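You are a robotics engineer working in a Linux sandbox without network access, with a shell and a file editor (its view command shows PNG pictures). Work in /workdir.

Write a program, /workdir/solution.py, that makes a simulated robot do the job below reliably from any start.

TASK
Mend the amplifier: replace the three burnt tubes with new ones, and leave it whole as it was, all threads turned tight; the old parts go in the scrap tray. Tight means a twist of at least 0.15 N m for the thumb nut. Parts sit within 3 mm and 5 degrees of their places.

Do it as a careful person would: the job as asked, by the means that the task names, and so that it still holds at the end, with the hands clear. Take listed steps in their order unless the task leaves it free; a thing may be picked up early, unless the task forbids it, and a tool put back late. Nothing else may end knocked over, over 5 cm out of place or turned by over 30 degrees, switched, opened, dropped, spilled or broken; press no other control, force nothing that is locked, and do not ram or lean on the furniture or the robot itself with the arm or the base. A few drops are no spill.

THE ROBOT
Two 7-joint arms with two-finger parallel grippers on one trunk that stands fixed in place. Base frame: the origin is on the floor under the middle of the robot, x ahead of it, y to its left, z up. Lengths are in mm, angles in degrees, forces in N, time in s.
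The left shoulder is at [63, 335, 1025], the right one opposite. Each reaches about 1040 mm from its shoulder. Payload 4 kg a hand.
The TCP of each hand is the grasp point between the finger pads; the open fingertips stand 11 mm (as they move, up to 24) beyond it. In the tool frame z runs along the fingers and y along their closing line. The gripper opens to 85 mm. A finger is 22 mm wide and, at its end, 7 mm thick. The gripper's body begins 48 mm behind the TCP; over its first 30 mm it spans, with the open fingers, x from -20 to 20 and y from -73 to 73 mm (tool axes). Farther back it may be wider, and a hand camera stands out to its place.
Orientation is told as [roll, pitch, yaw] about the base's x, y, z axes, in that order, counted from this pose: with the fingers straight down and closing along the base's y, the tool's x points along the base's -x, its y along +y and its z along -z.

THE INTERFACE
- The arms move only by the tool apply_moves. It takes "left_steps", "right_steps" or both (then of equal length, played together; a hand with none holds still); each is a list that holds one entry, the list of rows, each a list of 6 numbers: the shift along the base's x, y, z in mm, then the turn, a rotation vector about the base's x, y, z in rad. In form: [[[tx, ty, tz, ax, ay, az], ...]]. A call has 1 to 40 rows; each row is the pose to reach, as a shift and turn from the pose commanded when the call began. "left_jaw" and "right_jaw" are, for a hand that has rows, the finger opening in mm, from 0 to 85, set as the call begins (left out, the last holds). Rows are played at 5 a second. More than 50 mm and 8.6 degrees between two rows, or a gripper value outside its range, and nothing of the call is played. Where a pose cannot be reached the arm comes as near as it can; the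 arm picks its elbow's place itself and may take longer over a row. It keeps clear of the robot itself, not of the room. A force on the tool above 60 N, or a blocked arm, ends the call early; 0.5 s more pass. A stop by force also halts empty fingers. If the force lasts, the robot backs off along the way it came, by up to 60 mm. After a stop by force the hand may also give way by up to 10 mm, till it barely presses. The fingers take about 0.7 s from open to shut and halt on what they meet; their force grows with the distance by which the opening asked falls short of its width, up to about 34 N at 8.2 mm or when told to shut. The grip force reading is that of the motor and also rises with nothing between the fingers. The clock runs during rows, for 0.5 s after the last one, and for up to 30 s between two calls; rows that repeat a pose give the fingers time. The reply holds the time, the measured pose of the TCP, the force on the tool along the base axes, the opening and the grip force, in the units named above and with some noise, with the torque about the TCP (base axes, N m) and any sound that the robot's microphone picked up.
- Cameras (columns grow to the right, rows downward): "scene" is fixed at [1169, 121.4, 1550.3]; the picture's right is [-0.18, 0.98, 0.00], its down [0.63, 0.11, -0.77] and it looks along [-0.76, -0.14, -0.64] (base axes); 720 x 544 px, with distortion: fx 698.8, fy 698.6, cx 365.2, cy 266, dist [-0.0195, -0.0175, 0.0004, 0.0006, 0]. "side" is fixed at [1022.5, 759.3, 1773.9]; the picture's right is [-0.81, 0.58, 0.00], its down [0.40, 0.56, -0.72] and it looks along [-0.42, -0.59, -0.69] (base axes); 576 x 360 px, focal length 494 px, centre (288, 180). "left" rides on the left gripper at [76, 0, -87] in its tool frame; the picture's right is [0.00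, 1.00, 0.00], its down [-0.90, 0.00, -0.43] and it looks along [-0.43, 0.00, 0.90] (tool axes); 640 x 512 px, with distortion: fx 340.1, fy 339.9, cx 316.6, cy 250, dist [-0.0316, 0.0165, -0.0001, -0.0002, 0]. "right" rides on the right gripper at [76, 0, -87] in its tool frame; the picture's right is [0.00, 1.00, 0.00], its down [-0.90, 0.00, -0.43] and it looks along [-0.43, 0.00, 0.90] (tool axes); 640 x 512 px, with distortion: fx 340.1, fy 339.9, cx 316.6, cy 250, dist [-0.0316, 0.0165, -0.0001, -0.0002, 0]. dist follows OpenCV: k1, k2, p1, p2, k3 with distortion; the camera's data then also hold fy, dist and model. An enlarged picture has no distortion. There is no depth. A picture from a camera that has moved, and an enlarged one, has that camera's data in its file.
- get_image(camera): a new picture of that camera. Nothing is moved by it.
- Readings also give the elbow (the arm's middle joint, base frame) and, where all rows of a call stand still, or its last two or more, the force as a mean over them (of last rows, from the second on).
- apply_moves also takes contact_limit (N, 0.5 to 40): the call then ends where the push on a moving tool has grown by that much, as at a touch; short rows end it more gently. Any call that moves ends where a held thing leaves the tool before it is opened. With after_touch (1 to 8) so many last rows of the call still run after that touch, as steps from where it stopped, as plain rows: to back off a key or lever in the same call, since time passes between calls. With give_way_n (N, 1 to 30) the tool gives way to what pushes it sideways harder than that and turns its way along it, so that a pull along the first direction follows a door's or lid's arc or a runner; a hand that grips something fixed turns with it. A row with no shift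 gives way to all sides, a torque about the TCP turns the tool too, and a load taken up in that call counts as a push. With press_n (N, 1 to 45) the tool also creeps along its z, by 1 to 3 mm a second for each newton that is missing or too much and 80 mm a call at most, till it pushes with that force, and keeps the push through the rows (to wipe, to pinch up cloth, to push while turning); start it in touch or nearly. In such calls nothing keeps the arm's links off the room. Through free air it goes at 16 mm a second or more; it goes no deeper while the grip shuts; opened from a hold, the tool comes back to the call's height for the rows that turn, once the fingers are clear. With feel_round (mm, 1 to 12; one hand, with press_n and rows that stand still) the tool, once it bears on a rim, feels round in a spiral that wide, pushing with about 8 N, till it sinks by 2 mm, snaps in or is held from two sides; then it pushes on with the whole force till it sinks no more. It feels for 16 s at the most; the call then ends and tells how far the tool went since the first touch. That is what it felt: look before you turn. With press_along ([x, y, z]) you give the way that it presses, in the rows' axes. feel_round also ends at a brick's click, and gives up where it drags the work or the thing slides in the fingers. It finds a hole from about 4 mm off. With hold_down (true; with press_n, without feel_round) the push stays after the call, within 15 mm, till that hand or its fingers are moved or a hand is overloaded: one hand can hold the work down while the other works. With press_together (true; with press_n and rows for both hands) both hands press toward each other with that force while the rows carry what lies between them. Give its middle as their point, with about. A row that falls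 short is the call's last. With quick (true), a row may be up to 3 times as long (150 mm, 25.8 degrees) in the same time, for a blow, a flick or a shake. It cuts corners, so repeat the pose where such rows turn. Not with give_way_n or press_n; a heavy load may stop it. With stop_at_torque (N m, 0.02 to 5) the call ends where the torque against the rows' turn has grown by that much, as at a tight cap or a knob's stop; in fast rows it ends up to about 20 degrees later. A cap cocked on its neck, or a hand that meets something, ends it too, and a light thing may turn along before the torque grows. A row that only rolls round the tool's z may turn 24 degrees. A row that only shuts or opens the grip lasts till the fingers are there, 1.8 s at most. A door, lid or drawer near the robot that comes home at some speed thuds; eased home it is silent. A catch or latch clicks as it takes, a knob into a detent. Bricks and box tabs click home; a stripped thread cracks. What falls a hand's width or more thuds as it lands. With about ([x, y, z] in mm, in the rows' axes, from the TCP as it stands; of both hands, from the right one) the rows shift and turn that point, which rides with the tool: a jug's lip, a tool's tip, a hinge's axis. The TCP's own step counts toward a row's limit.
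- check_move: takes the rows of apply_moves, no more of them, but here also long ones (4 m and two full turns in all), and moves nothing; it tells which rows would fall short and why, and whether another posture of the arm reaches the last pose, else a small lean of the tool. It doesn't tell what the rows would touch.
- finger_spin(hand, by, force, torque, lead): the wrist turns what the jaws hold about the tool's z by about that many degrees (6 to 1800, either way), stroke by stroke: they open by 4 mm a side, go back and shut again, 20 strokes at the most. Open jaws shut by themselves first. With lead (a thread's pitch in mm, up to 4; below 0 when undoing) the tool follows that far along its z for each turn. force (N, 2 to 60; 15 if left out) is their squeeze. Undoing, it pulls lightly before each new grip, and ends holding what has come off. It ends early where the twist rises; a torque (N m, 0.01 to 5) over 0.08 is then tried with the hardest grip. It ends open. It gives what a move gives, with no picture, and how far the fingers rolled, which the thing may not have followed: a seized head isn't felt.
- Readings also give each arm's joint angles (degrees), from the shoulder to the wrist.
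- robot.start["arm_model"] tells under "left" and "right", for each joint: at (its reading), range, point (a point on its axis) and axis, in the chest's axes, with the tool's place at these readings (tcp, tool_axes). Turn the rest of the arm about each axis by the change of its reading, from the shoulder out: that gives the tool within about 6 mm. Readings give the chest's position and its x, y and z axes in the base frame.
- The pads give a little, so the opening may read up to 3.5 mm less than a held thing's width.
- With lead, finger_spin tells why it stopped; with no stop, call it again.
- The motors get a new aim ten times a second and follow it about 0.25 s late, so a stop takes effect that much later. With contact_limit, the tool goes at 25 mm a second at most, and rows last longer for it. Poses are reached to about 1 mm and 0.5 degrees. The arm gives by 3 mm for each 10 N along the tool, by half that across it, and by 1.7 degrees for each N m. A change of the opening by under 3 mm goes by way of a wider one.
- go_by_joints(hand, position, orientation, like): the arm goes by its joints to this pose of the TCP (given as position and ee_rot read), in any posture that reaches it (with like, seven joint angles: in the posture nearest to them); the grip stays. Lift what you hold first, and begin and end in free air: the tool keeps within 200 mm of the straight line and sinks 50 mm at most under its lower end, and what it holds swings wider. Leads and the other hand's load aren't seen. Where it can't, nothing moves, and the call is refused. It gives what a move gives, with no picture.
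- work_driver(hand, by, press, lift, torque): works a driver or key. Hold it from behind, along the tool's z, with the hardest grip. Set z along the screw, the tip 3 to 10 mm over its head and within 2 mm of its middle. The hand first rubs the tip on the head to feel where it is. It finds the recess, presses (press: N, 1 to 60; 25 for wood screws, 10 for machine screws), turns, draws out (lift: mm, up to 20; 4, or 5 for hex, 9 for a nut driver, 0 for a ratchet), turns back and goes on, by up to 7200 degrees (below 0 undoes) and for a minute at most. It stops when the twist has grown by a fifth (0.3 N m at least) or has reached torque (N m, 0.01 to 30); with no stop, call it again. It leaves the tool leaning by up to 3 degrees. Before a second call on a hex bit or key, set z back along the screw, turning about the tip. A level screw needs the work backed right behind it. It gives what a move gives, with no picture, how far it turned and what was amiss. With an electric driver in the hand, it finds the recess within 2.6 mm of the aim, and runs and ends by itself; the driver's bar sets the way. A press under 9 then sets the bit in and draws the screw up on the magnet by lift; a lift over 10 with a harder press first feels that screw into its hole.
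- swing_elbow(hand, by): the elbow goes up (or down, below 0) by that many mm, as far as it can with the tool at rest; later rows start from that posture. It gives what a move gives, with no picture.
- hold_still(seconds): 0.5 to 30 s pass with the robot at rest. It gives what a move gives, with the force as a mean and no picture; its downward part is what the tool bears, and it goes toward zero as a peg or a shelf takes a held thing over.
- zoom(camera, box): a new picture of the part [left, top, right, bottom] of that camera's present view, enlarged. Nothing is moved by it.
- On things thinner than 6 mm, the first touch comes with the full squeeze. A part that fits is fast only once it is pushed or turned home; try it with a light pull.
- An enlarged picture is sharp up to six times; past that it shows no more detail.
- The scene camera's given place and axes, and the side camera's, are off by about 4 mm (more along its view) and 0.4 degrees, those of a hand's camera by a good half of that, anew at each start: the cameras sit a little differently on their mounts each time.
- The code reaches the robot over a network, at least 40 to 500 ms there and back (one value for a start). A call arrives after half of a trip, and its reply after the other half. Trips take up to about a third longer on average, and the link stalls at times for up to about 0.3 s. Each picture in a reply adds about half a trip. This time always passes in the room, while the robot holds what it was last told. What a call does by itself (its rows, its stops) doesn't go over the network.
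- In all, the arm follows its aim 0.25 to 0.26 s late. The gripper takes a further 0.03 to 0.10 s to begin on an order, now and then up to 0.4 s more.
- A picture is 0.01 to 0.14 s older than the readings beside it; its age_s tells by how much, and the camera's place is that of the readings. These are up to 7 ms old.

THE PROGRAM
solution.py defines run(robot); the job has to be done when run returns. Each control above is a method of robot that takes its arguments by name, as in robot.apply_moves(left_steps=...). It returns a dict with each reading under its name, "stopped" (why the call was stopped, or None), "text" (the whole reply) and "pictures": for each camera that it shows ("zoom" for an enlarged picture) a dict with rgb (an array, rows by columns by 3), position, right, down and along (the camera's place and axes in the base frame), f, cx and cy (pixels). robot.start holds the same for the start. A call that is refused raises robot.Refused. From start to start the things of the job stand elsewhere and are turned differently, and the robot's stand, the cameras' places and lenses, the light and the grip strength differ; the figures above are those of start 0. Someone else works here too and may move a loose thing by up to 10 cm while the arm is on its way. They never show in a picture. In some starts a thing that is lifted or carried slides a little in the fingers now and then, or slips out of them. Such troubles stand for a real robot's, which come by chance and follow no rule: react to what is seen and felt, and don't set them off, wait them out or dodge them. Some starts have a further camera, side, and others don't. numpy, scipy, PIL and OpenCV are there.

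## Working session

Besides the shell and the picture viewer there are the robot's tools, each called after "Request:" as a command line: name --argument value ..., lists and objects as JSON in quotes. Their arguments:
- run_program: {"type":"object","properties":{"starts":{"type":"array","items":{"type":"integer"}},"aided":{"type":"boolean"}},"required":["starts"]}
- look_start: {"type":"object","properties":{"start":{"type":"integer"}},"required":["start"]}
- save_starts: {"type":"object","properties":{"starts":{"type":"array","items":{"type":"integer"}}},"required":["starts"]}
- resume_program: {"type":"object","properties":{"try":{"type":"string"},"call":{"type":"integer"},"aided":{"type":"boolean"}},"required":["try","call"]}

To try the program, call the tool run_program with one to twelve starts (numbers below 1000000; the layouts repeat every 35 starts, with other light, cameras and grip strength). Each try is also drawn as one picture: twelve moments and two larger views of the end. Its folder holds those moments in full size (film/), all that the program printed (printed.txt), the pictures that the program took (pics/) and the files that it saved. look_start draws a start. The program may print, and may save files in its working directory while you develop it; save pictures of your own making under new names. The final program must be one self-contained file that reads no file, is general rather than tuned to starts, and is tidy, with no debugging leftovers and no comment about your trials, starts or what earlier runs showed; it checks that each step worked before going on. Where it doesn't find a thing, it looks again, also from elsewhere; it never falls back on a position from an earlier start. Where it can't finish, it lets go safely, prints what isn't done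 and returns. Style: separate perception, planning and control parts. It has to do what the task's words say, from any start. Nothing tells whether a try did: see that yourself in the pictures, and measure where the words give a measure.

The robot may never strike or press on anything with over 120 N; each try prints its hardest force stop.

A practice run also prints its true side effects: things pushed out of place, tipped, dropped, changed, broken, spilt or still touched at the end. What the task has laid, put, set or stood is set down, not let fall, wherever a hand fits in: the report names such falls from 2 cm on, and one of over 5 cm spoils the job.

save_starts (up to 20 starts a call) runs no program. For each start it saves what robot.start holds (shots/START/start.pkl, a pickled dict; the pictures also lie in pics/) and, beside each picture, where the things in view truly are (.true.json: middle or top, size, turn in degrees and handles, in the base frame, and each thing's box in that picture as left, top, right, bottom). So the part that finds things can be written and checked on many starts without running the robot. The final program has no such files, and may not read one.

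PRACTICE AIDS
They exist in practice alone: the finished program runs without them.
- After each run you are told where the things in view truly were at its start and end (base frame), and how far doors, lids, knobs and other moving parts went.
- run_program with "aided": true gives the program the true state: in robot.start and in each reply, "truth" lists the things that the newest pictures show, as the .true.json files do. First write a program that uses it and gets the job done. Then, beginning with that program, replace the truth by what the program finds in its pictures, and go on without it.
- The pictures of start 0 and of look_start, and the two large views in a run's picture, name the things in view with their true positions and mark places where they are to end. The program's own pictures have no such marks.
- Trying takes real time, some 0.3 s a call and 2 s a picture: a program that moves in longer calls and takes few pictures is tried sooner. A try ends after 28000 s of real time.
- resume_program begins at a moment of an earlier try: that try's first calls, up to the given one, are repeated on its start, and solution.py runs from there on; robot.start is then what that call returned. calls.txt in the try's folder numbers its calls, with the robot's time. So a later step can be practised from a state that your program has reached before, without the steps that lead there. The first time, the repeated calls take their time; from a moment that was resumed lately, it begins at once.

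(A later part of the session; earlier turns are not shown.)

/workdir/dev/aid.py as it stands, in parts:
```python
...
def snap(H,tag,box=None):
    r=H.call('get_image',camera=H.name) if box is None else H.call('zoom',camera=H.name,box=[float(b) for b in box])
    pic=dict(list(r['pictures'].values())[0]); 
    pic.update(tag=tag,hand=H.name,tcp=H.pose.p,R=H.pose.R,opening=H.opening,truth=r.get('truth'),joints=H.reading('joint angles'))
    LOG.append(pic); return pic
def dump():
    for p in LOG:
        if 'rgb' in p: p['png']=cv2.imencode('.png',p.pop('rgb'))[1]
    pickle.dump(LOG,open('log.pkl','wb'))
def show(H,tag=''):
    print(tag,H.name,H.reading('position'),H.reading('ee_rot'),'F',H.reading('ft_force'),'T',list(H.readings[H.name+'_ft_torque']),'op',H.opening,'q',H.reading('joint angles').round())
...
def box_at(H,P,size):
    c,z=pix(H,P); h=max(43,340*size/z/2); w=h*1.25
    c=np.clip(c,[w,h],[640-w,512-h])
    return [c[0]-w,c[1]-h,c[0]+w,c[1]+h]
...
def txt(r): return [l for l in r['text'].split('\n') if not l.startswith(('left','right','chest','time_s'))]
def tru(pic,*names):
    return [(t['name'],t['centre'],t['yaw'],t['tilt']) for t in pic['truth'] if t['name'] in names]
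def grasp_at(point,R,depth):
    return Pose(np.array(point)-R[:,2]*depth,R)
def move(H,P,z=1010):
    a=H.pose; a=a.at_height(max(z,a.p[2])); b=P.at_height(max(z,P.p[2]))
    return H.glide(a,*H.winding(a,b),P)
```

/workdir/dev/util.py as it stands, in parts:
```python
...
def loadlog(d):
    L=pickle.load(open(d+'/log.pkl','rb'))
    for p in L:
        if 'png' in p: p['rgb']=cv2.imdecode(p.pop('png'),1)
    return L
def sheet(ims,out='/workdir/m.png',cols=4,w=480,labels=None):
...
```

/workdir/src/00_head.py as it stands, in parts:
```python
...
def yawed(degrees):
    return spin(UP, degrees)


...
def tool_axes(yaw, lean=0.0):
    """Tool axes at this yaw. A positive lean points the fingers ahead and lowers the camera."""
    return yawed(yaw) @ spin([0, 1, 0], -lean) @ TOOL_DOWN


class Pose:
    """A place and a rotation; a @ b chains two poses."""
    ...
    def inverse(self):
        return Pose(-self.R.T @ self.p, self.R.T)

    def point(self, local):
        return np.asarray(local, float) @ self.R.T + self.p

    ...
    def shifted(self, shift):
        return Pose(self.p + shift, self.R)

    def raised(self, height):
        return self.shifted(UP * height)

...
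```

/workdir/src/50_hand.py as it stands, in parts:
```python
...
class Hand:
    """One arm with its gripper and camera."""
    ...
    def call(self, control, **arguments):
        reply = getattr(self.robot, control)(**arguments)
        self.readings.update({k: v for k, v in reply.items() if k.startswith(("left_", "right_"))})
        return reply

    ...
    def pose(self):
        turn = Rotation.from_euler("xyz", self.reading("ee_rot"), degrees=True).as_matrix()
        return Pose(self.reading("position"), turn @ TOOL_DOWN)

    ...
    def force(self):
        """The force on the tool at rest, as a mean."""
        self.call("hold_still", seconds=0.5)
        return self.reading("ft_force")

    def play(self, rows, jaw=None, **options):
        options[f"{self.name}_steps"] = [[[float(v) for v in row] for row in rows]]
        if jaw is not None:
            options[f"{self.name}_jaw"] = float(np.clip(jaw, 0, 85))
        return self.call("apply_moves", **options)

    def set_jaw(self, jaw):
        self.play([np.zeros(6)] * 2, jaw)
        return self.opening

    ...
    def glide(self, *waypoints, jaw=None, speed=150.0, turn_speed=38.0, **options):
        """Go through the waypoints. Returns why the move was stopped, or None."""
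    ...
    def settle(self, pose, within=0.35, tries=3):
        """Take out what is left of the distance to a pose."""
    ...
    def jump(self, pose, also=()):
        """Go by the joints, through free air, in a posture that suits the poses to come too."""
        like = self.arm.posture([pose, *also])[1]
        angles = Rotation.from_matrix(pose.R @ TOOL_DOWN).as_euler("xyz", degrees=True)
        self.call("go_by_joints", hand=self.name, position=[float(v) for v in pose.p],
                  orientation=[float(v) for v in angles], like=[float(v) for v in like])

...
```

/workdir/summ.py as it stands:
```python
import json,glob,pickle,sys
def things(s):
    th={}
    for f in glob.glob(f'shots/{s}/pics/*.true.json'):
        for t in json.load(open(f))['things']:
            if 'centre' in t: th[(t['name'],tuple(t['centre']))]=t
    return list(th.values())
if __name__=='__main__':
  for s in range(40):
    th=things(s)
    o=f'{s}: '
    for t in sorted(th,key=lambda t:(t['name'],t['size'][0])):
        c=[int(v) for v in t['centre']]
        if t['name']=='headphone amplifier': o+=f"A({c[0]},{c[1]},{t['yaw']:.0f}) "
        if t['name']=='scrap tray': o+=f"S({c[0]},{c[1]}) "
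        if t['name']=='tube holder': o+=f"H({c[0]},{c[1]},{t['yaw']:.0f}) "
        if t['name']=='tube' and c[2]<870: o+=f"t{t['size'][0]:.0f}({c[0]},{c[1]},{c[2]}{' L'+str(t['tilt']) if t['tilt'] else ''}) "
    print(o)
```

View /workdir/m.png

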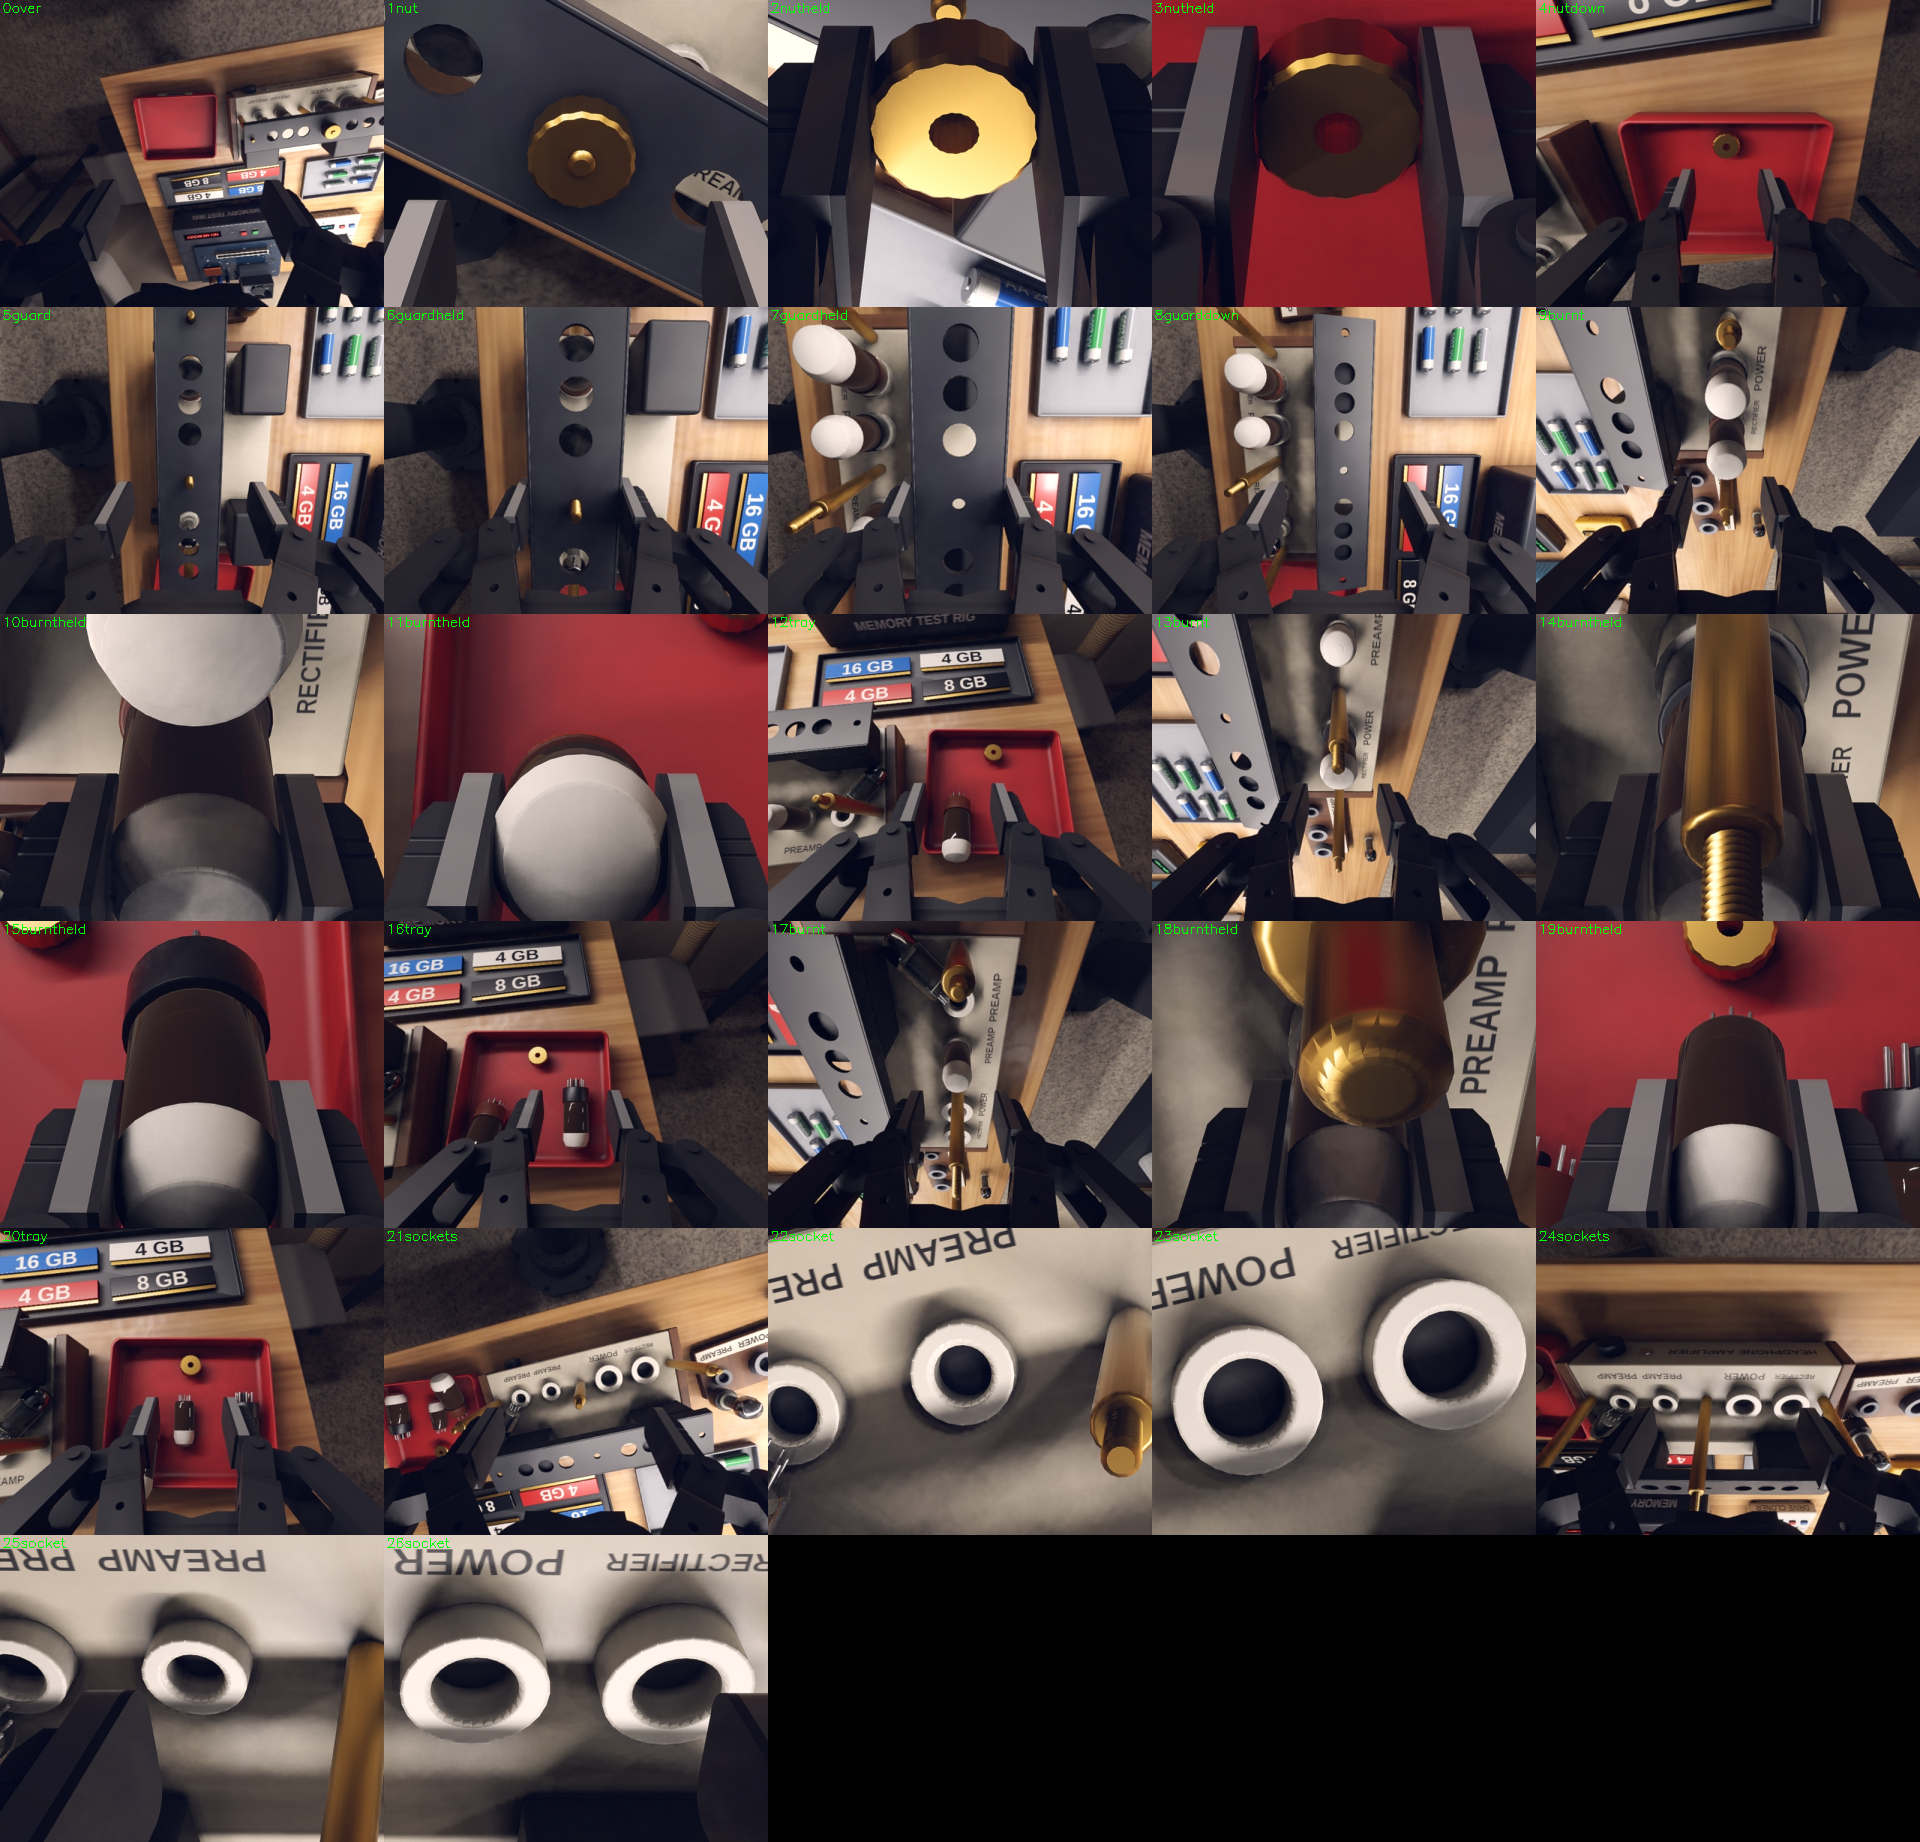

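```bash
cd /workdir && python3 summ.py; tail -3 runs/010_start4/calls.txt runs/010_start9/calls.txt 2>/dev/null || (tail -n 3 runs/010_start4/calls.txt; tail -n 3 runs/010_start9/calls.txt); python3 -c "
from summ import *
for t in things(4): print(t)
"
```

```text
0: A(625,-8,-85) S(625,-281) t21(614,301,811 L90) t30(565,304,837) t32(604,236,839) 
1: A(588,-15,-90) S(581,-261) t21(509,277,826) t30(634,171,851) t32(681,365,839) H(592,241,-83) 
2: A(654,-25,-96) t21(627,199,826) t30(792,302,837) t32(643,326,839) 
3: A(580,-150,-91) t21(563,248,826) t30(681,248,837) t32(512,139,839) 
4: A(588,-86,-85) S(568,-362) t21(741,108,826) t30(511,177,837) t32(578,308,839) H(615,183,-91) 
5: A(643,-88,-85) t21(784,-72,826) t30(714,297,837) t32(623,123,853) H(634,162,-78) 
6: A(574,-107,-78) S(589,-365) t21(524,167,810 L90) t30(676,238,837) t32(536,139,839) H(605,165,-90) 
7: A(620,-103,-83) t21(589,67,826) t30(747,38,837) t32(701,288,839) H(657,157,-90) 
8: A(627,-141,-87) S(660,-392) t21(737,228,826) t30(575,52,837) t32(748,-32,839) 
9: A(648,-86,-95) S(614,-354) t21(587,113,811 L90) t30(686,126,851) t32(552,116,839) H(649,162,-76) 
10: A(684,-111,-79) t21(708,110,826) t30(589,78,837) t32(653,281,839) 
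11: A(634,-30,-89) S(654,-321) t21(722,240,826) t30(592,207,837) t32(594,168,822 L106) 
12: A(646,-27,-83) t21(610,162,826) t30(769,20,837) t32(783,227,839) 
13: A(618,-51,-86) S(656,-319) t21(672,345,810 L90) t30(759,80,837) t32(733,183,839) H(613,238,-120) 
14: A(634,-113,-89) S(627,-370) t21(758,119,826) t30(783,19,837) t32(722,304,839) 
15: A(623,-131,-87) t21(630,225,826) t30(698,254,837) t32(560,144,815 L92) H(662,109,-93) 
16: A(630,-145,-72) S(620,-430) t21(586,34,826) t30(742,184,837) t32(573,124,839) 
17: A(568,-147,-93) t21(508,83,826) t30(628,46,851) t32(715,120,839) H(616,122,-76) 
18: A(632,-97,-79) S(591,-385) t21(726,112,826) t30(648,314,837) t32(583,159,839) H(655,165,-90) 
19: A(675,-55,-97) t21(794,206,826) t30(659,153,851) t32(648,346,839) 
20: A(604,-157,-87) t21(546,31,826) t30(536,252,837) t32(683,37,839) H(570,146,-93) 
21: A(557,-51,-88) t21(528,183,840) t30(690,321,837) t32(636,334,839) H(534,248,-80) 
22: A(552,-13,-83) S(586,-260) t21(528,283,826) t30(684,117,837) t32(614,414,839) 
23: A(624,11,-103) t21(557,205,826) t30(747,208,837) t32(588,383,839) 
24: A(630,-153,-97) S(625,-441) t21(756,92,826) t30(734,236,837) t32(764,142,839) H(594,144,-116) 
25: A(558,-17,-87) S(558,-291) t21(694,291,826) t30(580,155,837) t32(523,282,839) H(641,296,-75) 
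26: A(628,-40,-78) t21(623,355,826) t30(725,193,837) t32(570,193,839) H(630,211,-85) 
27: A(576,-96,-100) S(551,-358) t21(674,292,826) t30(706,140,837) t32(757,67,839) 
28: A(568,-111,-98) t21(715,178,826) t30(455,87,814 L96) t32(740,-77,839) H(548,167,-62) 
29: A(565,-1,-94) t21(544,172,826) t30(699,17,837) t32(678,188,839) 
30: A(576,-89,-100) S(571,-387) t21(563,68,810 L90) t30(534,277,837) t32(752,111,839) 
31: A(581,64,-102) S(608,-193) t21(531,307,826) t30(609,435,837) t32(702,324,816 L92) H(605,315,-90) 
32: A(569,1,-80) S(545,-259) t21(623,377,826) t30(715,248,837) t32(668,206,839) H(549,296,-95) 
33: A(676,-48,-69) S(671,-335) t21(630,236,826) t30(799,195,837) t32(686,282,853) 
34: A(644,-10,-99) S(614,-272) t21(679,392,826) t30(730,268,814 L93) t32(698,197,816 L92) H(628,267,-107) 
35: A(625,-8,-85) S(625,-281) t21(614,301,811 L90) t30(566,303,837) t32(604,236,839) 
36: A(588,-15,-90) t21(509,277,826) t30(634,171,851) t32(681,365,839) 
37: A(654,-26,-96) t21(627,199,826) t30(792,302,837) t32(643,326,839) H(698,236,-92) 
38: A(580,-150,-91) t21(563,248,826) t30(681,248,837) t32(512,139,839) H(609,104,-88) 
39: A(587,-86,-85) S(568,-362) t21(741,107,826) t30(511,177,837) t32(578,308,839) 
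106 408.2 s zoom
107 410.4 s apply_moves
108 415.8 s go_by_joints
103 355.5 s zoom
104 357.0 s apply_moves
105 361.5 s go_by_joints
{'name': 'headphone amplifier', 'centre': [588.0, -86.0, 880.0], 'size': [270.0, 154.0, 160.0], 'yaw': -85.0, 'tilt': 0, 'foot_top_z': [800.0, 960.0], 'box': [-12, 208, 273, 354]}
{'name': 'tube guard', 'centre': [564.0, -88.0, 938.0], 'size': [256.0, 52.0, 11.0], 'yaw': -85.0, 'tilt': 0, 'foot_top_z': [933.0, 944.0], 'box': [-12, 268, 240, 337]}
{'name': 'tube', 'centre': [578.0, 308.0, 839.0], 'size': [32.0, 32.0, 78.0], 'yaw': 52.0, 'tilt': 0, 'foot_top_z': [800.0, 879.0], 'box': [446, 248, 488, 292]}
{'name': 'tube', 'centre': [511.0, 177.0, 837.0], 'size': [30.0, 30.0, 74.0], 'yaw': 150.0, 'tilt': 0, 'foot_top_z': [800.0, 875.0], 'box': [351, 199, 382, 238]}
{'name': 'tube', 'centre': [741.0, 108.0, 826.0], 'size': [21.0, 21.0, 53.0], 'yaw': 178.0, 'tilt': 0, 'foot_top_z': [800.0, 853.0], 'box': [302, 344, 317, 375]}
{'name': 'tube', 'centre': [571.0, -170.0, 879.0], 'size': [21.0, 21.0, 53.0], 'yaw': -85.0, 'tilt': 0, 'foot_top_z': [852.0, 905.0], 'box': [49, 264, 87, 283]}
{'name': 'thumb nut', 'centre': [564.0, -88.0, 951.0], 'size': [24.0, 23.0, 14.0], 'yaw': -85.0, 'tilt': 0, 'foot_top_z': [944.0, 958.0], 'box': [83, 299, 114, 325]}
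{'name': 'burnt tube', 'centre': [556.0, -7.0, 892.0], 'size': [32.0, 32.0, 78.0], 'yaw': -85.0, 'tilt': 0, 'foot_top_z': [853.0, 931.0], 'box': [181, 250, 223, 302]}
{'name': 'burnt tube', 'centre': [560.0, -53.0, 890.0], 'size': [30.0, 30.0, 74.0], 'yaw': -85.0, 'tilt': 0, 'foot_top_z': [853.0, 927.0], 'box': [141, 254, 184, 301]}
{'name': 'burnt tube', 'centre': [567.0, -128.0, 879.0], 'size': [21.0, 21.0, 53.0], 'yaw': -85.0, 'tilt': 0, 'foot_top_z': [852.0, 905.0], 'box': [85, 262, 120, 280]}
{'name': 'tube holder', 'centre': [615.0, 183.0, 813.0], 'size': [170.0, 75.0, 26.0], 'yaw': -91.0, 'tilt': 0, 'foot_top_z': [800.0, 826.0], 'box': [301, 254, 428, 306]}
{'name': 'scrap tray', 'centre': [568.0, -362.0, 815.0], 'size': [170.0, 150.0, 30.0], 'yaw': -81.0, 'tilt': 0, 'foot_top_z': [800.0, 830.0], 'box': [-12, 189, 43, 288]}
{'name': 'rechargeable battery', 'centre': [752.0, 41.0, 811.0], 'size': [50.0, 14.0, 14.0], 'yaw': -110.0, 'tilt': 15, 'foot_top_z': [802.0, 820.0], 'box': [251, 349, 284, 365]}
```

```bash
cd /workdir && cat > dev/c3.py <<'EOF'
def run(robot):
    rd=dict(robot.start); L=Hand(robot,'left',rd); R=Hand(robot,'right',rd)
    try:
        ay=5.0; A=Pose([564,-88,800],yawed(ay))
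        for (x,y),u,h,offs in [((511,177),36,74.5,[(0,3),(0,2),(2,0),(0,-2),(-2,0),(0,1)]),((578,308),82,78.5,[(0,3.5)]),((741,108),-40,53,[(0,3),(0,2),(2,0),(0,-2),(-2,0),(0,1),(0,0)])]:
            G=grasp_at([x,y,800+h-14],tool_axes(ay-90 if u>0 else -30,12),11)
            L.set_jaw(55)
            if u==36: L.jump(G.raised(110))
            else: move(L,G.raised(70),1030)
            snap(L,'pre');snap(L,'pre',box_at(L,[x,y,800+h/2],110))
            L.glide(G,contact_limit=5);L.settle(G);L.set_jaw(0);show(L,'grasp');snap(L,'held0',[226,205,406,349])
            held=L.pose.inverse()@Pose([x,y,800],yawed(0 if u>0 else -30-(ay-90)))
            S=Pose(A.point([0,u,52.5]))@held.inverse()
            move(L,S.raised(25),1045);L.settle(S.raised(25));print(tru(snap(L,'held1',[226,205,406,349]),'tube'));snap(L,'hover')
            for dv,du in offs:
                Q=S.shifted(A.R@[dv,du,0]);L.glide(Q.raised(11),speed=40);L.settle(Q.raised(11))
                st=L.glide(Q.raised(-2),speed=8,contact_limit=4); f=L.force()
                print('off',dv,du,'stop' if st else 'free',A.R.T@(L.pose.p-S.p),f,txt(L.call('hold_still',seconds=0.5)))
                if u==82 or L.pose.p[2]-S.p[2]<4: break
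                L.glide(L.pose.raised(6),speed=40)
            if u==82:
                r=L.play([np.zeros(6)]*2,press_n=12,feel_round=5,press_along=[0,0,-1]);print(txt(r),r['time_s'],A.R.T@(L.pose.p-S.p),L.force())
            for lim in (4,8,12):
                r=L.play([[0,0,-k,0,0,0] for k in (2,4,6,8,10)],contact_limit=lim);print('push',lim,txt(r)[:2],A.R.T@(L.pose.p-S.p),L.force())
                if L.force()[2]>14: break
            print([t for t in tru(snap(L,'in',[226,205,406,349]),'tube')])
            z=L.pose.p[2]
            for k in range(6):
                L.play([[0,0,1.2,0,0,0]]*2); f=L.force(); print(' pull',round(L.pose.p[2]-S.p[2],1),f)
                if f[2]<-1.5: break
            L.play([[0,0,-1,0,0,0]]*2)
            L.set_jaw(44);L.glide(L.pose.raised(70));print(tru(snap(L,'done'),'tube'))
        L.glide(L.pose.raised(60));L.jump(Pose([350,450,1150],tool_axes(60)))
    finally: dump()
EOF
cat src/00_head.py src/40_kin.py src/50_hand.py dev/aid.py dev/c3.py > solution.py
```

```text
(no output)
```

Request:
resume_program --try "010_start4" --call 108 --aided true

```text
start 4: the program ran to its end; ended at 923 s after 240 calls; force stops 32, the hardest at 69 N; side effects: none; picture: runs/011_start4/film.png
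truly, at the start (base frame, mm): headphone amplifier middle [588.0, -86.0, 880.0], turned -85.0 degrees; tube guard middle [564.0, -88.0, 938.0], turned -85.0 degrees; tube middle [578.0, 308.0, 839.0], turned 52.0 degrees; tube middle [511.0, 177.0, 837.0], turned 150.0 degrees; tube middle [741.0, 108.0, 826.0], turned 178.0 degrees; tube middle [571.0, -170.0, 879.0], turned -85.0 degrees; thumb nut middle [564.0, -88.0, 951.0], turned -85.0 degrees; burnt tube middle [556.0, -7.0, 892.0], turned -85.0 degrees; burnt tube middle [560.0, -53.0, 890.0], turned -85.0 degrees; burnt tube middle [567.0, -128.0, 879.0], turned -85.0 degrees; tamp scrap top [568.0, -362.0, 804.0], turned -81.0 degrees; tube holder middle [615.0, 183.0, 813.0], turned -91.0 degrees; scrap tray middle [568.0, -362.0, 815.0], turned -81.0 degrees; rechargeable battery middle [752.0, 41.0, 811.0], turned -110.0 degrees
truly, at the end (base frame, mm): headphone amplifier middle [587.0, -86.0, 880.0], turned -85.0 degrees; tube guard middle [563.0, -89.0, 938.0], turned -85.0 degrees; tube middle [568.0, 67.0, 815.0], turned 88.0 degrees; tube middle [794.0, -81.0, 815.0], turned 64.0 degrees; tube middle [581.0, -129.0, 970.0], turned 111.0 degrees; tube middle [570.0, -170.0, 879.0], turned -85.0 degrees; thumb nut middle [616.0, -353.0, 811.0], turned 71.0 degrees; burnt tube middle [555.0, -7.0, 892.0], turned -85.0 degrees; burnt tube middle [560.0, -53.0, 890.0], turned -85.0 degrees; burnt tube middle [567.0, -128.0, 879.0], turned -85.0 degrees; tamp scrap top [569.0, -362.0, 804.0], turned -81.0 degrees; scrap tray middle [569.0, -362.0, 815.0], turned -81.0 degrees
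truly, parts that move: battery tester test button slides from 0 (shut) to 3 (open) mm: -0 at the start, -0 to -0 on the way, -0 at the end; tester cradle contact spring slides from 0 (shut) to 2 (open) mm: -0 at the start, -0 to -0 on the way, -0 at the end; test rig power switch turns from 0 (shut) to 24 (open) degrees: -0 at the start, -0 to -0 on the way, -0 at the end

 pull 35.6 [ 7.3 -1.1  6.7]
 pull 35.8 [8.8 0.2 5.3]
 pull 36.1 [7.4 0.2 4.6]
 pull 36.7 [ 7.  -1.   3.1]
 pull 36.9 [6.1 0.1 1.5]
[('tube', [568.0, 67.0, 816.0], 87.0, 92), ('tube', [794.0, -81.0, 815.0], 64.0, 92), ('tube', [741.0, 108.0, 826.0], 178.0, 0), ('tube', [570.0, -170.0, 879.0], -85.0, 0)]
grasp left [739.7 109.9 849.5] [ -0.1 -12.  -29.6] F [0.3 0.6 0.1] T [-0.01, 0.02, -0.01] op 20.8 q [  23.   58.   16.   52.  -19.   61. -158.]
[('tube', [568.0, 67.0, 816.0], 87.0, 92), ('tube', [794.0, -81.0, 815.0], 64.0, 92), ('tube', [575.0, -132.0, 971.0], 118.0, 3), ('tube', [570.0, -170.0, 879.0], -85.0, 0)]
off 0 3 stop [ 8.2 -5.6 67.1] [0.8 0.  2.5] ['stops so far: 43, the hardest at 69 N']
off 0 2 stop [ 9.4 -5.7 67.1] [-0.1  0.2  2.5] ['stops so far: 47, the hardest at 69 N']
off 2 0 stop [10.2 -5.2 66.8] [-3.1  1.4  2.4] ['stops so far: 51, the hardest at 69 N']
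off 0 -2 stop [10.4 -4.6 66.6] [-2.1  2.3  2.4] ['stops so far: 55, the hardest at 69 N']
off -2 0 stop [10.3 -4.4 66.6] [-1.4  1.4  2.4] ['stops so far: 59, the hardest at 69 N']
off 0 1 stop [10.4 -3.1 66.5] [-3.1  0.1  1.5] ['stops so far: 63, the hardest at 69 N']
off 0 0 stop [10.4 -2.  66.1] [-1.5  2.1  1.1] ['stops so far: 67, the hardest at 69 N']
push 4 ['stops so far: 67, the hardest at 69 N', "stopped in row 5 (left hand): the force on the tool changed by as much as was asked; the commanded pose now lies on the row's line, as far along as the tool got"] [11.  -2.2 66.3] [-0.4  0.1  0.1]
push 8 ['stops so far: 67, the hardest at 69 N', "stopped in row 5 (left hand): the force on the tool changed by as much as was asked; the commanded pose now lies on the row's line, as far along as the tool got"] [11.  -2.1 66.3] [0.2 0.6 1.4]
push 12 ['stops so far: 67, the hardest at 69 N', "stopped in row 5 (left hand): the force on the tool changed by as much as was asked; the commanded pose now lies on the row's line, as far along as the tool got"] [11.  -2.1 66.3] [-0.4 -0.7  1.5]
[('tube', [568.0, 67.0, 815.0], 88.0, 92), ('tube', [794.0, -81.0, 815.0], 64.0, 92), ('tube', [579.0, -128.0, 971.0], 115.0, 3), ('tube', [570.0, -170.0, 879.0], -85.0, 0)]
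 pull 67.4 [-0.2  0.1 -0.1]
 pull 68.1 [-0.2 -0.1 -0.6]
 pull 69.1 [-0.5  0.   0.1]
 pull 70.1 [ 0.4 -0.3  0.7]
 pull 71.7 [-0.6  0.4 -0.9]
 pull 72.6 [ 0.  -0.4  0.4]
[('tube', [568.0, 67.0, 815.0], 88.0, 92), ('tube', [794.0, -81.0, 815.0], 64.0, 92), ('tube', [581.0, -129.0, 970.0], 111.0, 0), ('tube', [570.0, -170.0, 879.0], -85.0, 0)]
```

```bash
cd /workdir; cut -c1-260 runs/010_start4/printed.txt | head -30; echo ------; head -c 2500 runs/011_start4/printed.txt; echo; sed -n 1,125p runs/011_start4/calls.txt | paste - <(cat runs/010_start4/calls.txt) | awk 'NR<60 || NR>104'
```

```text
dict_keys(['stopped', 'text', 'taken', 'truth', 'pictures'])
 right [564.  -88.3 970.3] [   0.3    0.2 -144.6] F [ 0.5 -0.2  0.1] T [0.03, 0.01, 0.01] op 45.1 q [ 12.  40. -28.  67.  18.  77.  -3.]
['fingers rolled: -900.0', 'strokes: 6'] 107.4
 right [563.3 -88.5 972.8] [-0.6 -0.6 34.5] F [ 0.1 -0.3 -0.2] T [0.02, -0.01, 0.03] op 35.3 q [  2.  46. -52.  67.  36.  82. 165.]
['fingers rolled: -720.0', 'strokes: 5'] 175.3
 right [563.5 -88.3 975.8] [ 0.  -0.8 34.3] F [-0.4  0.1  0. ] T [0.04, -0.01, 0.0] op 36.1 q [  3.  45. -49.  67.  33.  81. 167.]
['fingers rolled: -540.0', 'strokes: 4', 'stopped: it has come off its thread and is still held'] 225.2
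 right [562.9 -88.4 983.2] [ 0.5 -0.4 34.3] F [ 0.4 -0.4 -0.6] T [0.01, 0.0, 0.01] op 22.8 q [  3.  44. -48.  65.  32.  82. 168.]
stopped in row 2 (right hand): the force on the tool changed by as much as was asked; the commanded pose now lies on the row's line, as far along as the tool got
nut down right [ 614.2 -354.   832.4] [   0.2    0.1 -171. ] F [-0.4  0.5  0.8] T [0.0, -0.01, 0.02] op 22.8 q [-3. 45. -1. 80.  1. 55. 11.]
[('thumb nut', [614.0, -354.0, 811.0], 81.0, 0)]
guard right [564.4 -91.  947.8] [  0.  15. -85.] F [0.6 0.9 0.8] T [0.12, 0.01, 0.0] op 52.1 q [  2.  39. -27.  76.   3.  64.  70.]
None
None
[('tube guard', [639.0, -82.0, 928.0], -85.0, 1)]
stopped in row 2 (right hand): the force on the tool changed by as much as was asked; the commanded pose now lies on the row's line, as far along as the tool got
guard down right [638.3 -83.6 912.2] [ -0.1  15.  -85. ] F [ 0.1 -0.2 -0.3] T [0.08, 0.05, -0.02] op 52.1 q [  5.  50. -25.  60.   5.  69.  72.]
[('tube guard', [638.0, -81.0, 898.0], -85.0, 10)]
None
tube right [557.2  -8.8 926.1] [  0.1 -12.   95. ] F [-1.1 -1.3  1. ] T [0.01, 0.07, -0.01] op 28.4 q [  34.   41.   13.   72.  -22.   66. -100.]
pulled right [557.   -8.8 945.8] [  0.1 -12.   95. ] F [-0.1  1.4  0.1] T [0.01, 0.03, 0.02] op 28.4 q [  34.   40.   14.   70.  -22.   69. -101.]
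comfort -2.3940787183755106
stopped in row 4 (right hand): the force on the tool changed by as much as was asked; the commanded pose now lies on the row's line, as far along as the tool got
laid right [ 518.1 -324.1  855.2] [   0.1   43.1 -171. ] F [0.3 0.4 1.5] T [0.01, -0.07, -0.01] op 28.4 q [-25.  32. -24. 142.  -1. -34.  19.]
[ 0.3  0.3 -1.7]
[('thumb nut', [614.0, -354.0, 811.0], 81.0, 0), ('burnt tube', [539.0, -321.0, 820.0], 171.0, 92), ('burnt tube', [560.0, -53.0, 890.0], -85.0, 0), ('burnt tube', [567.0, -128.0, 879.0], -85.0, 0)]
None
tube right [560.5 -54.3 921.7] [ -0.1 -11.4  94.9] F [-0.6  0.6  0.9] T [-0.02, -0.02, 0.01] op 26.9 q [  15.   40.  -14.   75.   -2.   62. -110.]
pulled right [561.7 -54.  941.9] [  0.  -12.1  94.9] F [ 0.2  0.3 -0.3] T [0.0, 0.03, 0.01] op 26.9 q [  14.   39.  -16.   73.   -2.   65. -110.]
comfort 4.632636130549031
------
grasp left [511.  180.  871.6] [ -0.2 -12.2 -85. ] F [ 0.1 -0.4  1.3] T [-0.04, 0.0, -0.05] op 26.8 q [ -11.   36.  -32.  100.   10.   45. -118.]
[('tube', [578.0, 308.0, 839.0], 52.0, 0), ('tube', [571.0, -53.0, 981.0], 140.0, 7), ('tube', [741.0, 108.0, 826.0], 178.0, 0), ('tube', [571.0, -170.0, 879.0], -85.0, 0)]
off 0 3 stop [21.7 -2.4 65.3] [ 2.4 -0.5  3.4] ['stops so far: 8, the hardest at 67 N']
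off 0 2 stop [23.8 -1.5 64.4] [ 0.2 -0.5  1.7] ['stops so far: 12, the hardest at 67 N']
off 2 0 stop [30.5 -1.  55.4] [ 2.  -0.4  2.5] ['stops so far: 16, the hardest at 67 N']
off 0 -2 stop [29.3  0.4 55.6] [1.9 0.6 1.3] ['stops so far: 20, the hardest at 67 N']
off -2 0 stop [29.5  0.2 55.7] [1.9 0.2 3.1] ['stops so far: 24, the hardest at 67 N']
off 0 1 stop [29.3  1.8 55.7] [ 1.9 -0.5  0.1] ['stops so far: 28, the hardest at 67 N']
push 4 ['stops so far: 28, the hardest at 67 N', "stopped in row 5 (left hand): the force on the tool changed by as much as was asked; the commanded pose now lies on the row's line, as far along as the tool got"] [29.5  1.8 56. ] [ 3.6 -0.3 -0.7]
push 8 ['stops so far: 28, the hardest at 67 N', "stopped in row 5 (left hand): the force on the tool changed by as much as was asked; the commanded pose now lies on the row's line, as far along as the tool got"] [29.5  1.6 56. ] [ 1.8 -1.1  2.2]
push 12 ['stops so far: 28, the hardest at 67 N'] [31.4  0.9 53.8] [ 3.7  1.  10.4]
[('tube', [578.0, 308.0, 839.0], 52.0, 0), ('tube', [594.0, -44.0, 964.0], 142.0, 16), ('tube', [741.0, 108.0, 826.0], 178.0, 0), ('tube', [571.0, -170.0, 879.0], -85.0, 0)]
 pull 53.5 [5.9 0.1 8.9]
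 pull 53.6 [4.6 0.7 8.1]
 pull 53.9 [3.3 0.7 7.1]
 pull 54.2 [4.  0.7 6.2]
 pull 54.6 [ 2.5 -0.3  5.5]
 pull 55.1 [3.3 0.5 4.7]
[('tube', [578.0, 308.0, 839.0], 52.0, 0), ('tube', [794.0, -81.0, 815.0], 64.0, 92), ('tube', [741.0, 108.0, 826.0], 178.0, 0), ('tube', [570.0, -170.0, 879.0], -85.0, 0)]
grasp left [578.  310.1 875.4] [  0.2 -12.  -84.9] F [0.  0.4 0.7] T [0.02, -0.02, 0.01] op 27.9 q [ -6.  38.  -1.  88. -14.  56. -82.]
[('tube', [566.0, -10.0, 984.0], 50.0, 9), ('tube', [794.0, -81.0, 815.0], 64.0, 92), ('tube', [741.0, 108.0, 826.0], 178.0, 0), ('tube', [571.0, -170.0, 879.0], -85.0, 0)]
off 0 3.5 stop [24.2  0.7 59.1] [2.1 0.6 3.5] ['stops so far: 35, the hardest at 69 N']
['the left tool went since the first touch: [7.7, 1.0, -8.8]', 'stops so far: 35, the hardest at 69 N', 'stopped in row 2 (left hand): it sank and bears again, or is held from t
1 1.7 s apply_moves	1 1.7 s apply_moves
2 7.7 s go_by_joints	2 7.7 s go_by_joints
3 8.9 s apply_moves	3 9.2 s apply_moves
4 12.0 s go_by_joints	4 12.3 s go_by_joints
5 12.5 s get_image	5 12.8 s get_image
6 13.3 s get_image	6 13.6 s get_image
7 21.4 s go_by_joints	7 22.2 s go_by_joints
8 23.0 s apply_moves	8 24.1 s apply_moves
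9 23.5 s zoom	9 24.6 s zoom
10 26.6 s apply_moves	10 27.6 s apply_moves
11 27.7 s apply_moves	11 29.1 s apply_moves
12 29.2 s apply_moves	12 30.5 s apply_moves
13 30.7 s apply_moves	13 32.0 s apply_moves
14 105.9 s finger_spin	14 107.4 s finger_spin
15 173.6 s finger_spin	15 175.3 s finger_spin
16 222.8 s finger_spin	16 225.2 s finger_spin
17 224.6 s apply_moves	17 227.2 s apply_moves
18 225.1 s zoom	18 227.8 s zoom
19 231.1 s apply_moves	19 233.8 s apply_moves
20 234.5 s apply_moves	20 237.2 s apply_moves
21 235.0 s zoom	21 237.7 s zoom
22 236.6 s apply_moves	22 239.8 s apply_moves
23 238.2 s apply_moves	23 241.4 s apply_moves
24 240.1 s apply_moves	24 243.3 s apply_moves
25 240.7 s get_image	25 243.9 s get_image
26 245.7 s apply_moves	26 248.9 s apply_moves
27 247.5 s apply_moves	27 250.7 s apply_moves
28 248.1 s get_image	28 251.3 s get_image
29 250.9 s apply_moves	29 254.7 s apply_moves
30 252.4 s apply_moves	30 256.1 s apply_moves
31 253.9 s apply_moves	31 257.6 s apply_moves
32 255.5 s apply_moves	32 259.2 s apply_moves
33 257.3 s apply_moves	33 261.0 s apply_moves
34 257.9 s get_image	34 261.6 s get_image
35 260.3 s apply_moves	35 264.6 s apply_moves
36 261.8 s apply_moves	36 269.8 s apply_moves
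37 262.1 s get_image	37 270.3 s get_image
38 263.8 s apply_moves	38 271.9 s apply_moves
39 265.2 s apply_moves	39 273.4 s apply_moves
40 266.7 s apply_moves	40 274.9 s apply_moves
41 268.2 s apply_moves	41 277.0 s apply_moves
42 269.8 s apply_moves	42 278.6 s apply_moves
43 271.8 s apply_moves	43 280.6 s apply_moves
44 272.3 s get_image	44 281.1 s get_image
45 274.2 s apply_moves	45 283.2 s apply_moves
46 279.9 s apply_moves	46 288.9 s apply_moves
47 281.5 s apply_moves	47 290.8 s apply_moves
48 282.1 s get_image	48 291.4 s get_image
49 285.1 s apply_moves	49 294.3 s apply_moves
50 286.6 s apply_moves	50 295.9 s apply_moves
51 288.0 s apply_moves	51 297.3 s apply_moves
52 289.5 s apply_moves	52 298.7 s apply_moves
53 291.5 s apply_moves	53 300.4 s apply_moves
54 292.0 s zoom	54 300.9 s zoom
55 294.8 s apply_moves	55 303.6 s apply_moves
56 297.2 s apply_moves	56 306.0 s apply_moves
57 304.7 s apply_moves	57 311.0 s apply_moves
58 305.4 s zoom	58 311.6 s zoom
59 307.2 s apply_moves	59 314.6 s apply_moves
105 396.9 s zoom	105 407.4 s zoom
106 397.1 s zoom	106 408.2 s zoom
107 399.3 s apply_moves	107 410.4 s apply_moves
108 410.9 s go_by_joints	108 415.8 s go_by_joints
109 412.8 s apply_moves	
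110 426.3 s go_by_joints	
111 426.9 s get_image	
112 427.7 s zoom	
113 433.6 s apply_moves	
114 435.0 s apply_moves	
115 436.5 s apply_moves	
116 437.9 s apply_moves	
117 439.9 s apply_moves	
118 440.4 s zoom	
119 446.0 s apply_moves	
120 448.8 s apply_moves	
121 451.5 s apply_moves	
122 454.2 s apply_moves	
123 454.8 s zoom	
124 455.6 s get_image	
125 458.6 s apply_moves	
```

View /workdir/runs/011_start4/film.png

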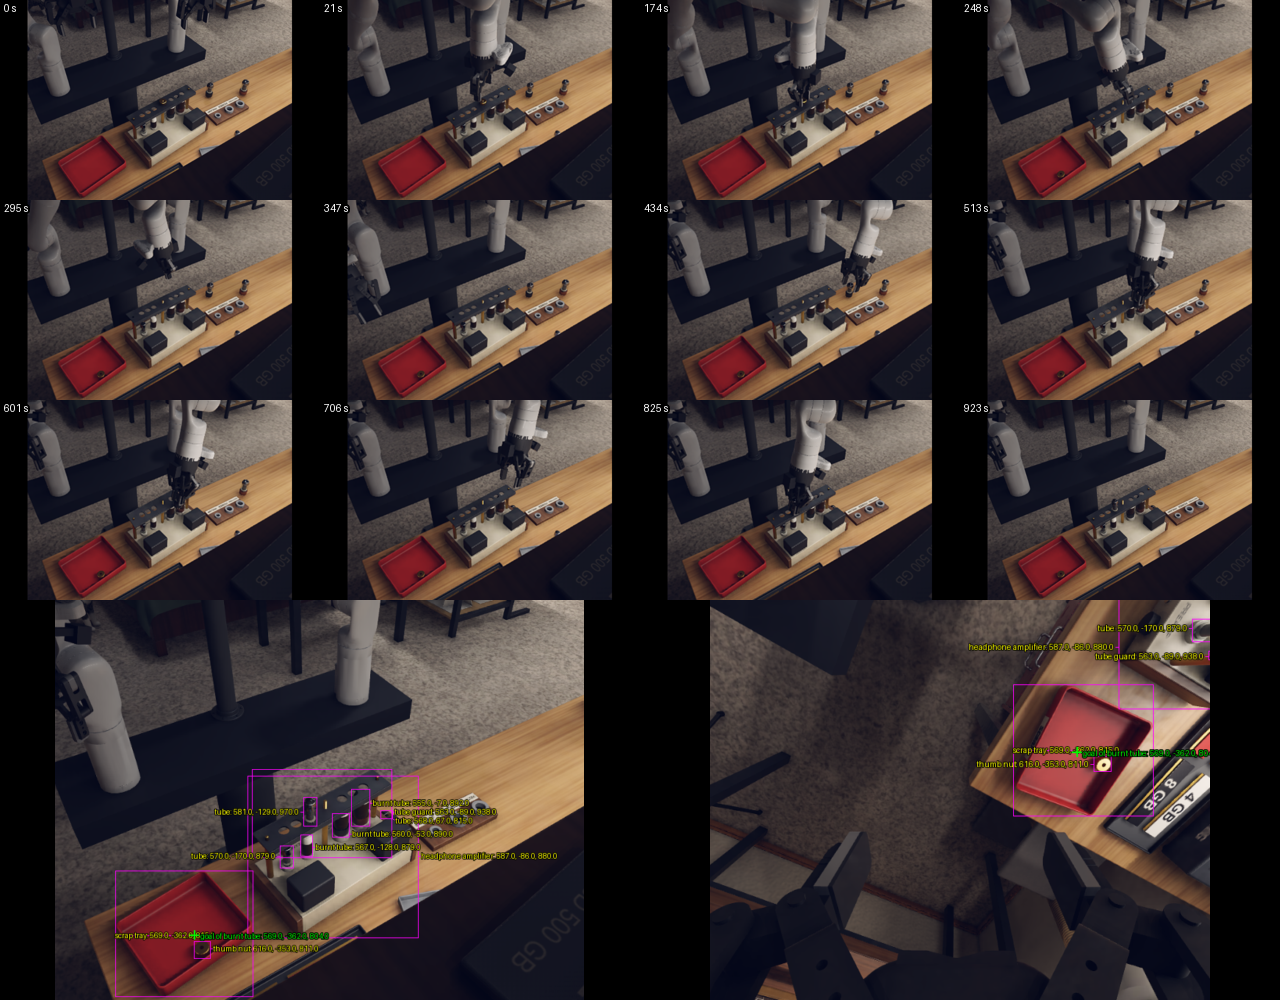

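```bash
cd /workdir && cat dev/c1.py; python3 -c "
import sys; sys.path.insert(0,'dev')
from util import *
L=loadlog('runs/009_start5')
print([(i,p['tag']) for i,p in enumerate(L)])
sheet([p['rgb'] for p in L],cols=5,w=400,labels=[str(i)+p['tag'] for i,p in enumerate(L)])
"
```

```text
def run(robot):
    rd=dict(robot.start); L=Hand(robot,'left',rd); R=Hand(robot,'right',rd)
    try:
        L.glide(L.pose.at_height(1170)); L.jump(Pose([400,400,1150],tool_axes(50)))
        R.glide(R.pose.at_height(1170))
        for c,y,l in [([400,-330,1230],-25,5),([400,-100,1230],5,5)]:
            R.jump(cam_pose(c,y,l)); show(R); snap(R,'over')
        N=np.array(list(known('thumb nut').values())[0]['centre'])
        for y,e,d in [(0,60,220),(-90,65,190),(-180,85,190),(-270,65,190)]:
            P=look_pose(N,d,y,e)
            if R.arm.comfort([P])<0: print('no',y); continue
            go(R,P); show(R,'amp'); snap(R,'amp')
        R.jump(Pose([380,-420,1130],tool_axes(-50)))
        for c,y,l in [([400,400,1120],35,18),([400,230,1120],10,18),([400,40,1120],-5,18),([560,120,1140],-90,0),([600,300,1140],-90,0),([600,480,1140],-90,0),([600,200,1140],90,0),([560,20,1140],90,0)]:
            P=cam_pose(c,y,l)
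            if abs(L.arm.posture([P])[1][6]-L.reading('joint angles')[6])>150: L.jump(P)
            else: go(L,P)
            show(L,'scan'); snap(L,'scan')
        ts=[t for k,t in known('tube').items() if not k[1] and t['tilt']==0 and L.arm.slack(Pose(t['centre'],TOOL_DOWN).raised(60))>15]
        print(ts)
        for t in ts[:2]:
            c=np.array(t['centre']);h=t['size'][2]
            top=c+UP*h/2
            P=Pose(top-UP*5,tool_axes(bearing(c-L.arm.shoulder)+90))
            L.jump(P.raised(100));L.set_jaw(50)
            pic=snap(L,'pre',box_at(L,c,120))
            t2=[u for u in pic['truth'] if u['name']=='tube' and u['size']==t['size'] and u['centre'][2]<870]
            print('was',c,'now',[u['centre'] for u in t2])
            if not t2: continue
            P.p[:2]=t2[0]['centre'][:2]
            L.glide(P.raised(40));L.settle(P.raised(40));L.glide(P,contact_limit=5);print('err',L.pose.p-P.p);L.settle(P);show(L,'at')
            L.set_jaw(0);show(L,'grip')
            def inhand():
                pic=snap(L,'held',[226,225,406,369]); u=[u for u in pic['truth'] if u['name']=='tube' and u['size']==t['size'] and np.linalg.norm(L.pose.p-u['centre'])<90]
                print('  inhand',L.opening,[(L.pose.local(v['centre']),v['tilt']) for v in u])
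            inhand()
            for d in ([0,0,30],[0,0,120],[-60,60,120],[-60,-60,120],[0,0,120],[0,0,15]):
                s=L.glide(P.shifted(d))
                if s: print('STOP',s)
                if d[2]<100 or d[1]<0 or s: inhand()
            s=L.glide(P.raised(-3),contact_limit=3);show(L,'down');L.set_jaw(50);L.glide(P.raised(100))
    finally: dump()
[(0, 'over'), (1, 'over'), (2, 'amp'), (3, 'amp'), (4, 'amp'), (5, 'amp'), (6, 'scan'), (7, 'scan'), (8, 'scan'), (9, 'scan'), (10, 'scan'), (11, 'scan'), (12, 'scan'), (13, 'scan'), (14, 'pre'), (15, 'held'), (16, 'held'), (17, 'held'), (18, 'held'), (19, 'pre'), (20, 'held'), (21, 'held'), (22, 'held'), (23, 'held')]
```

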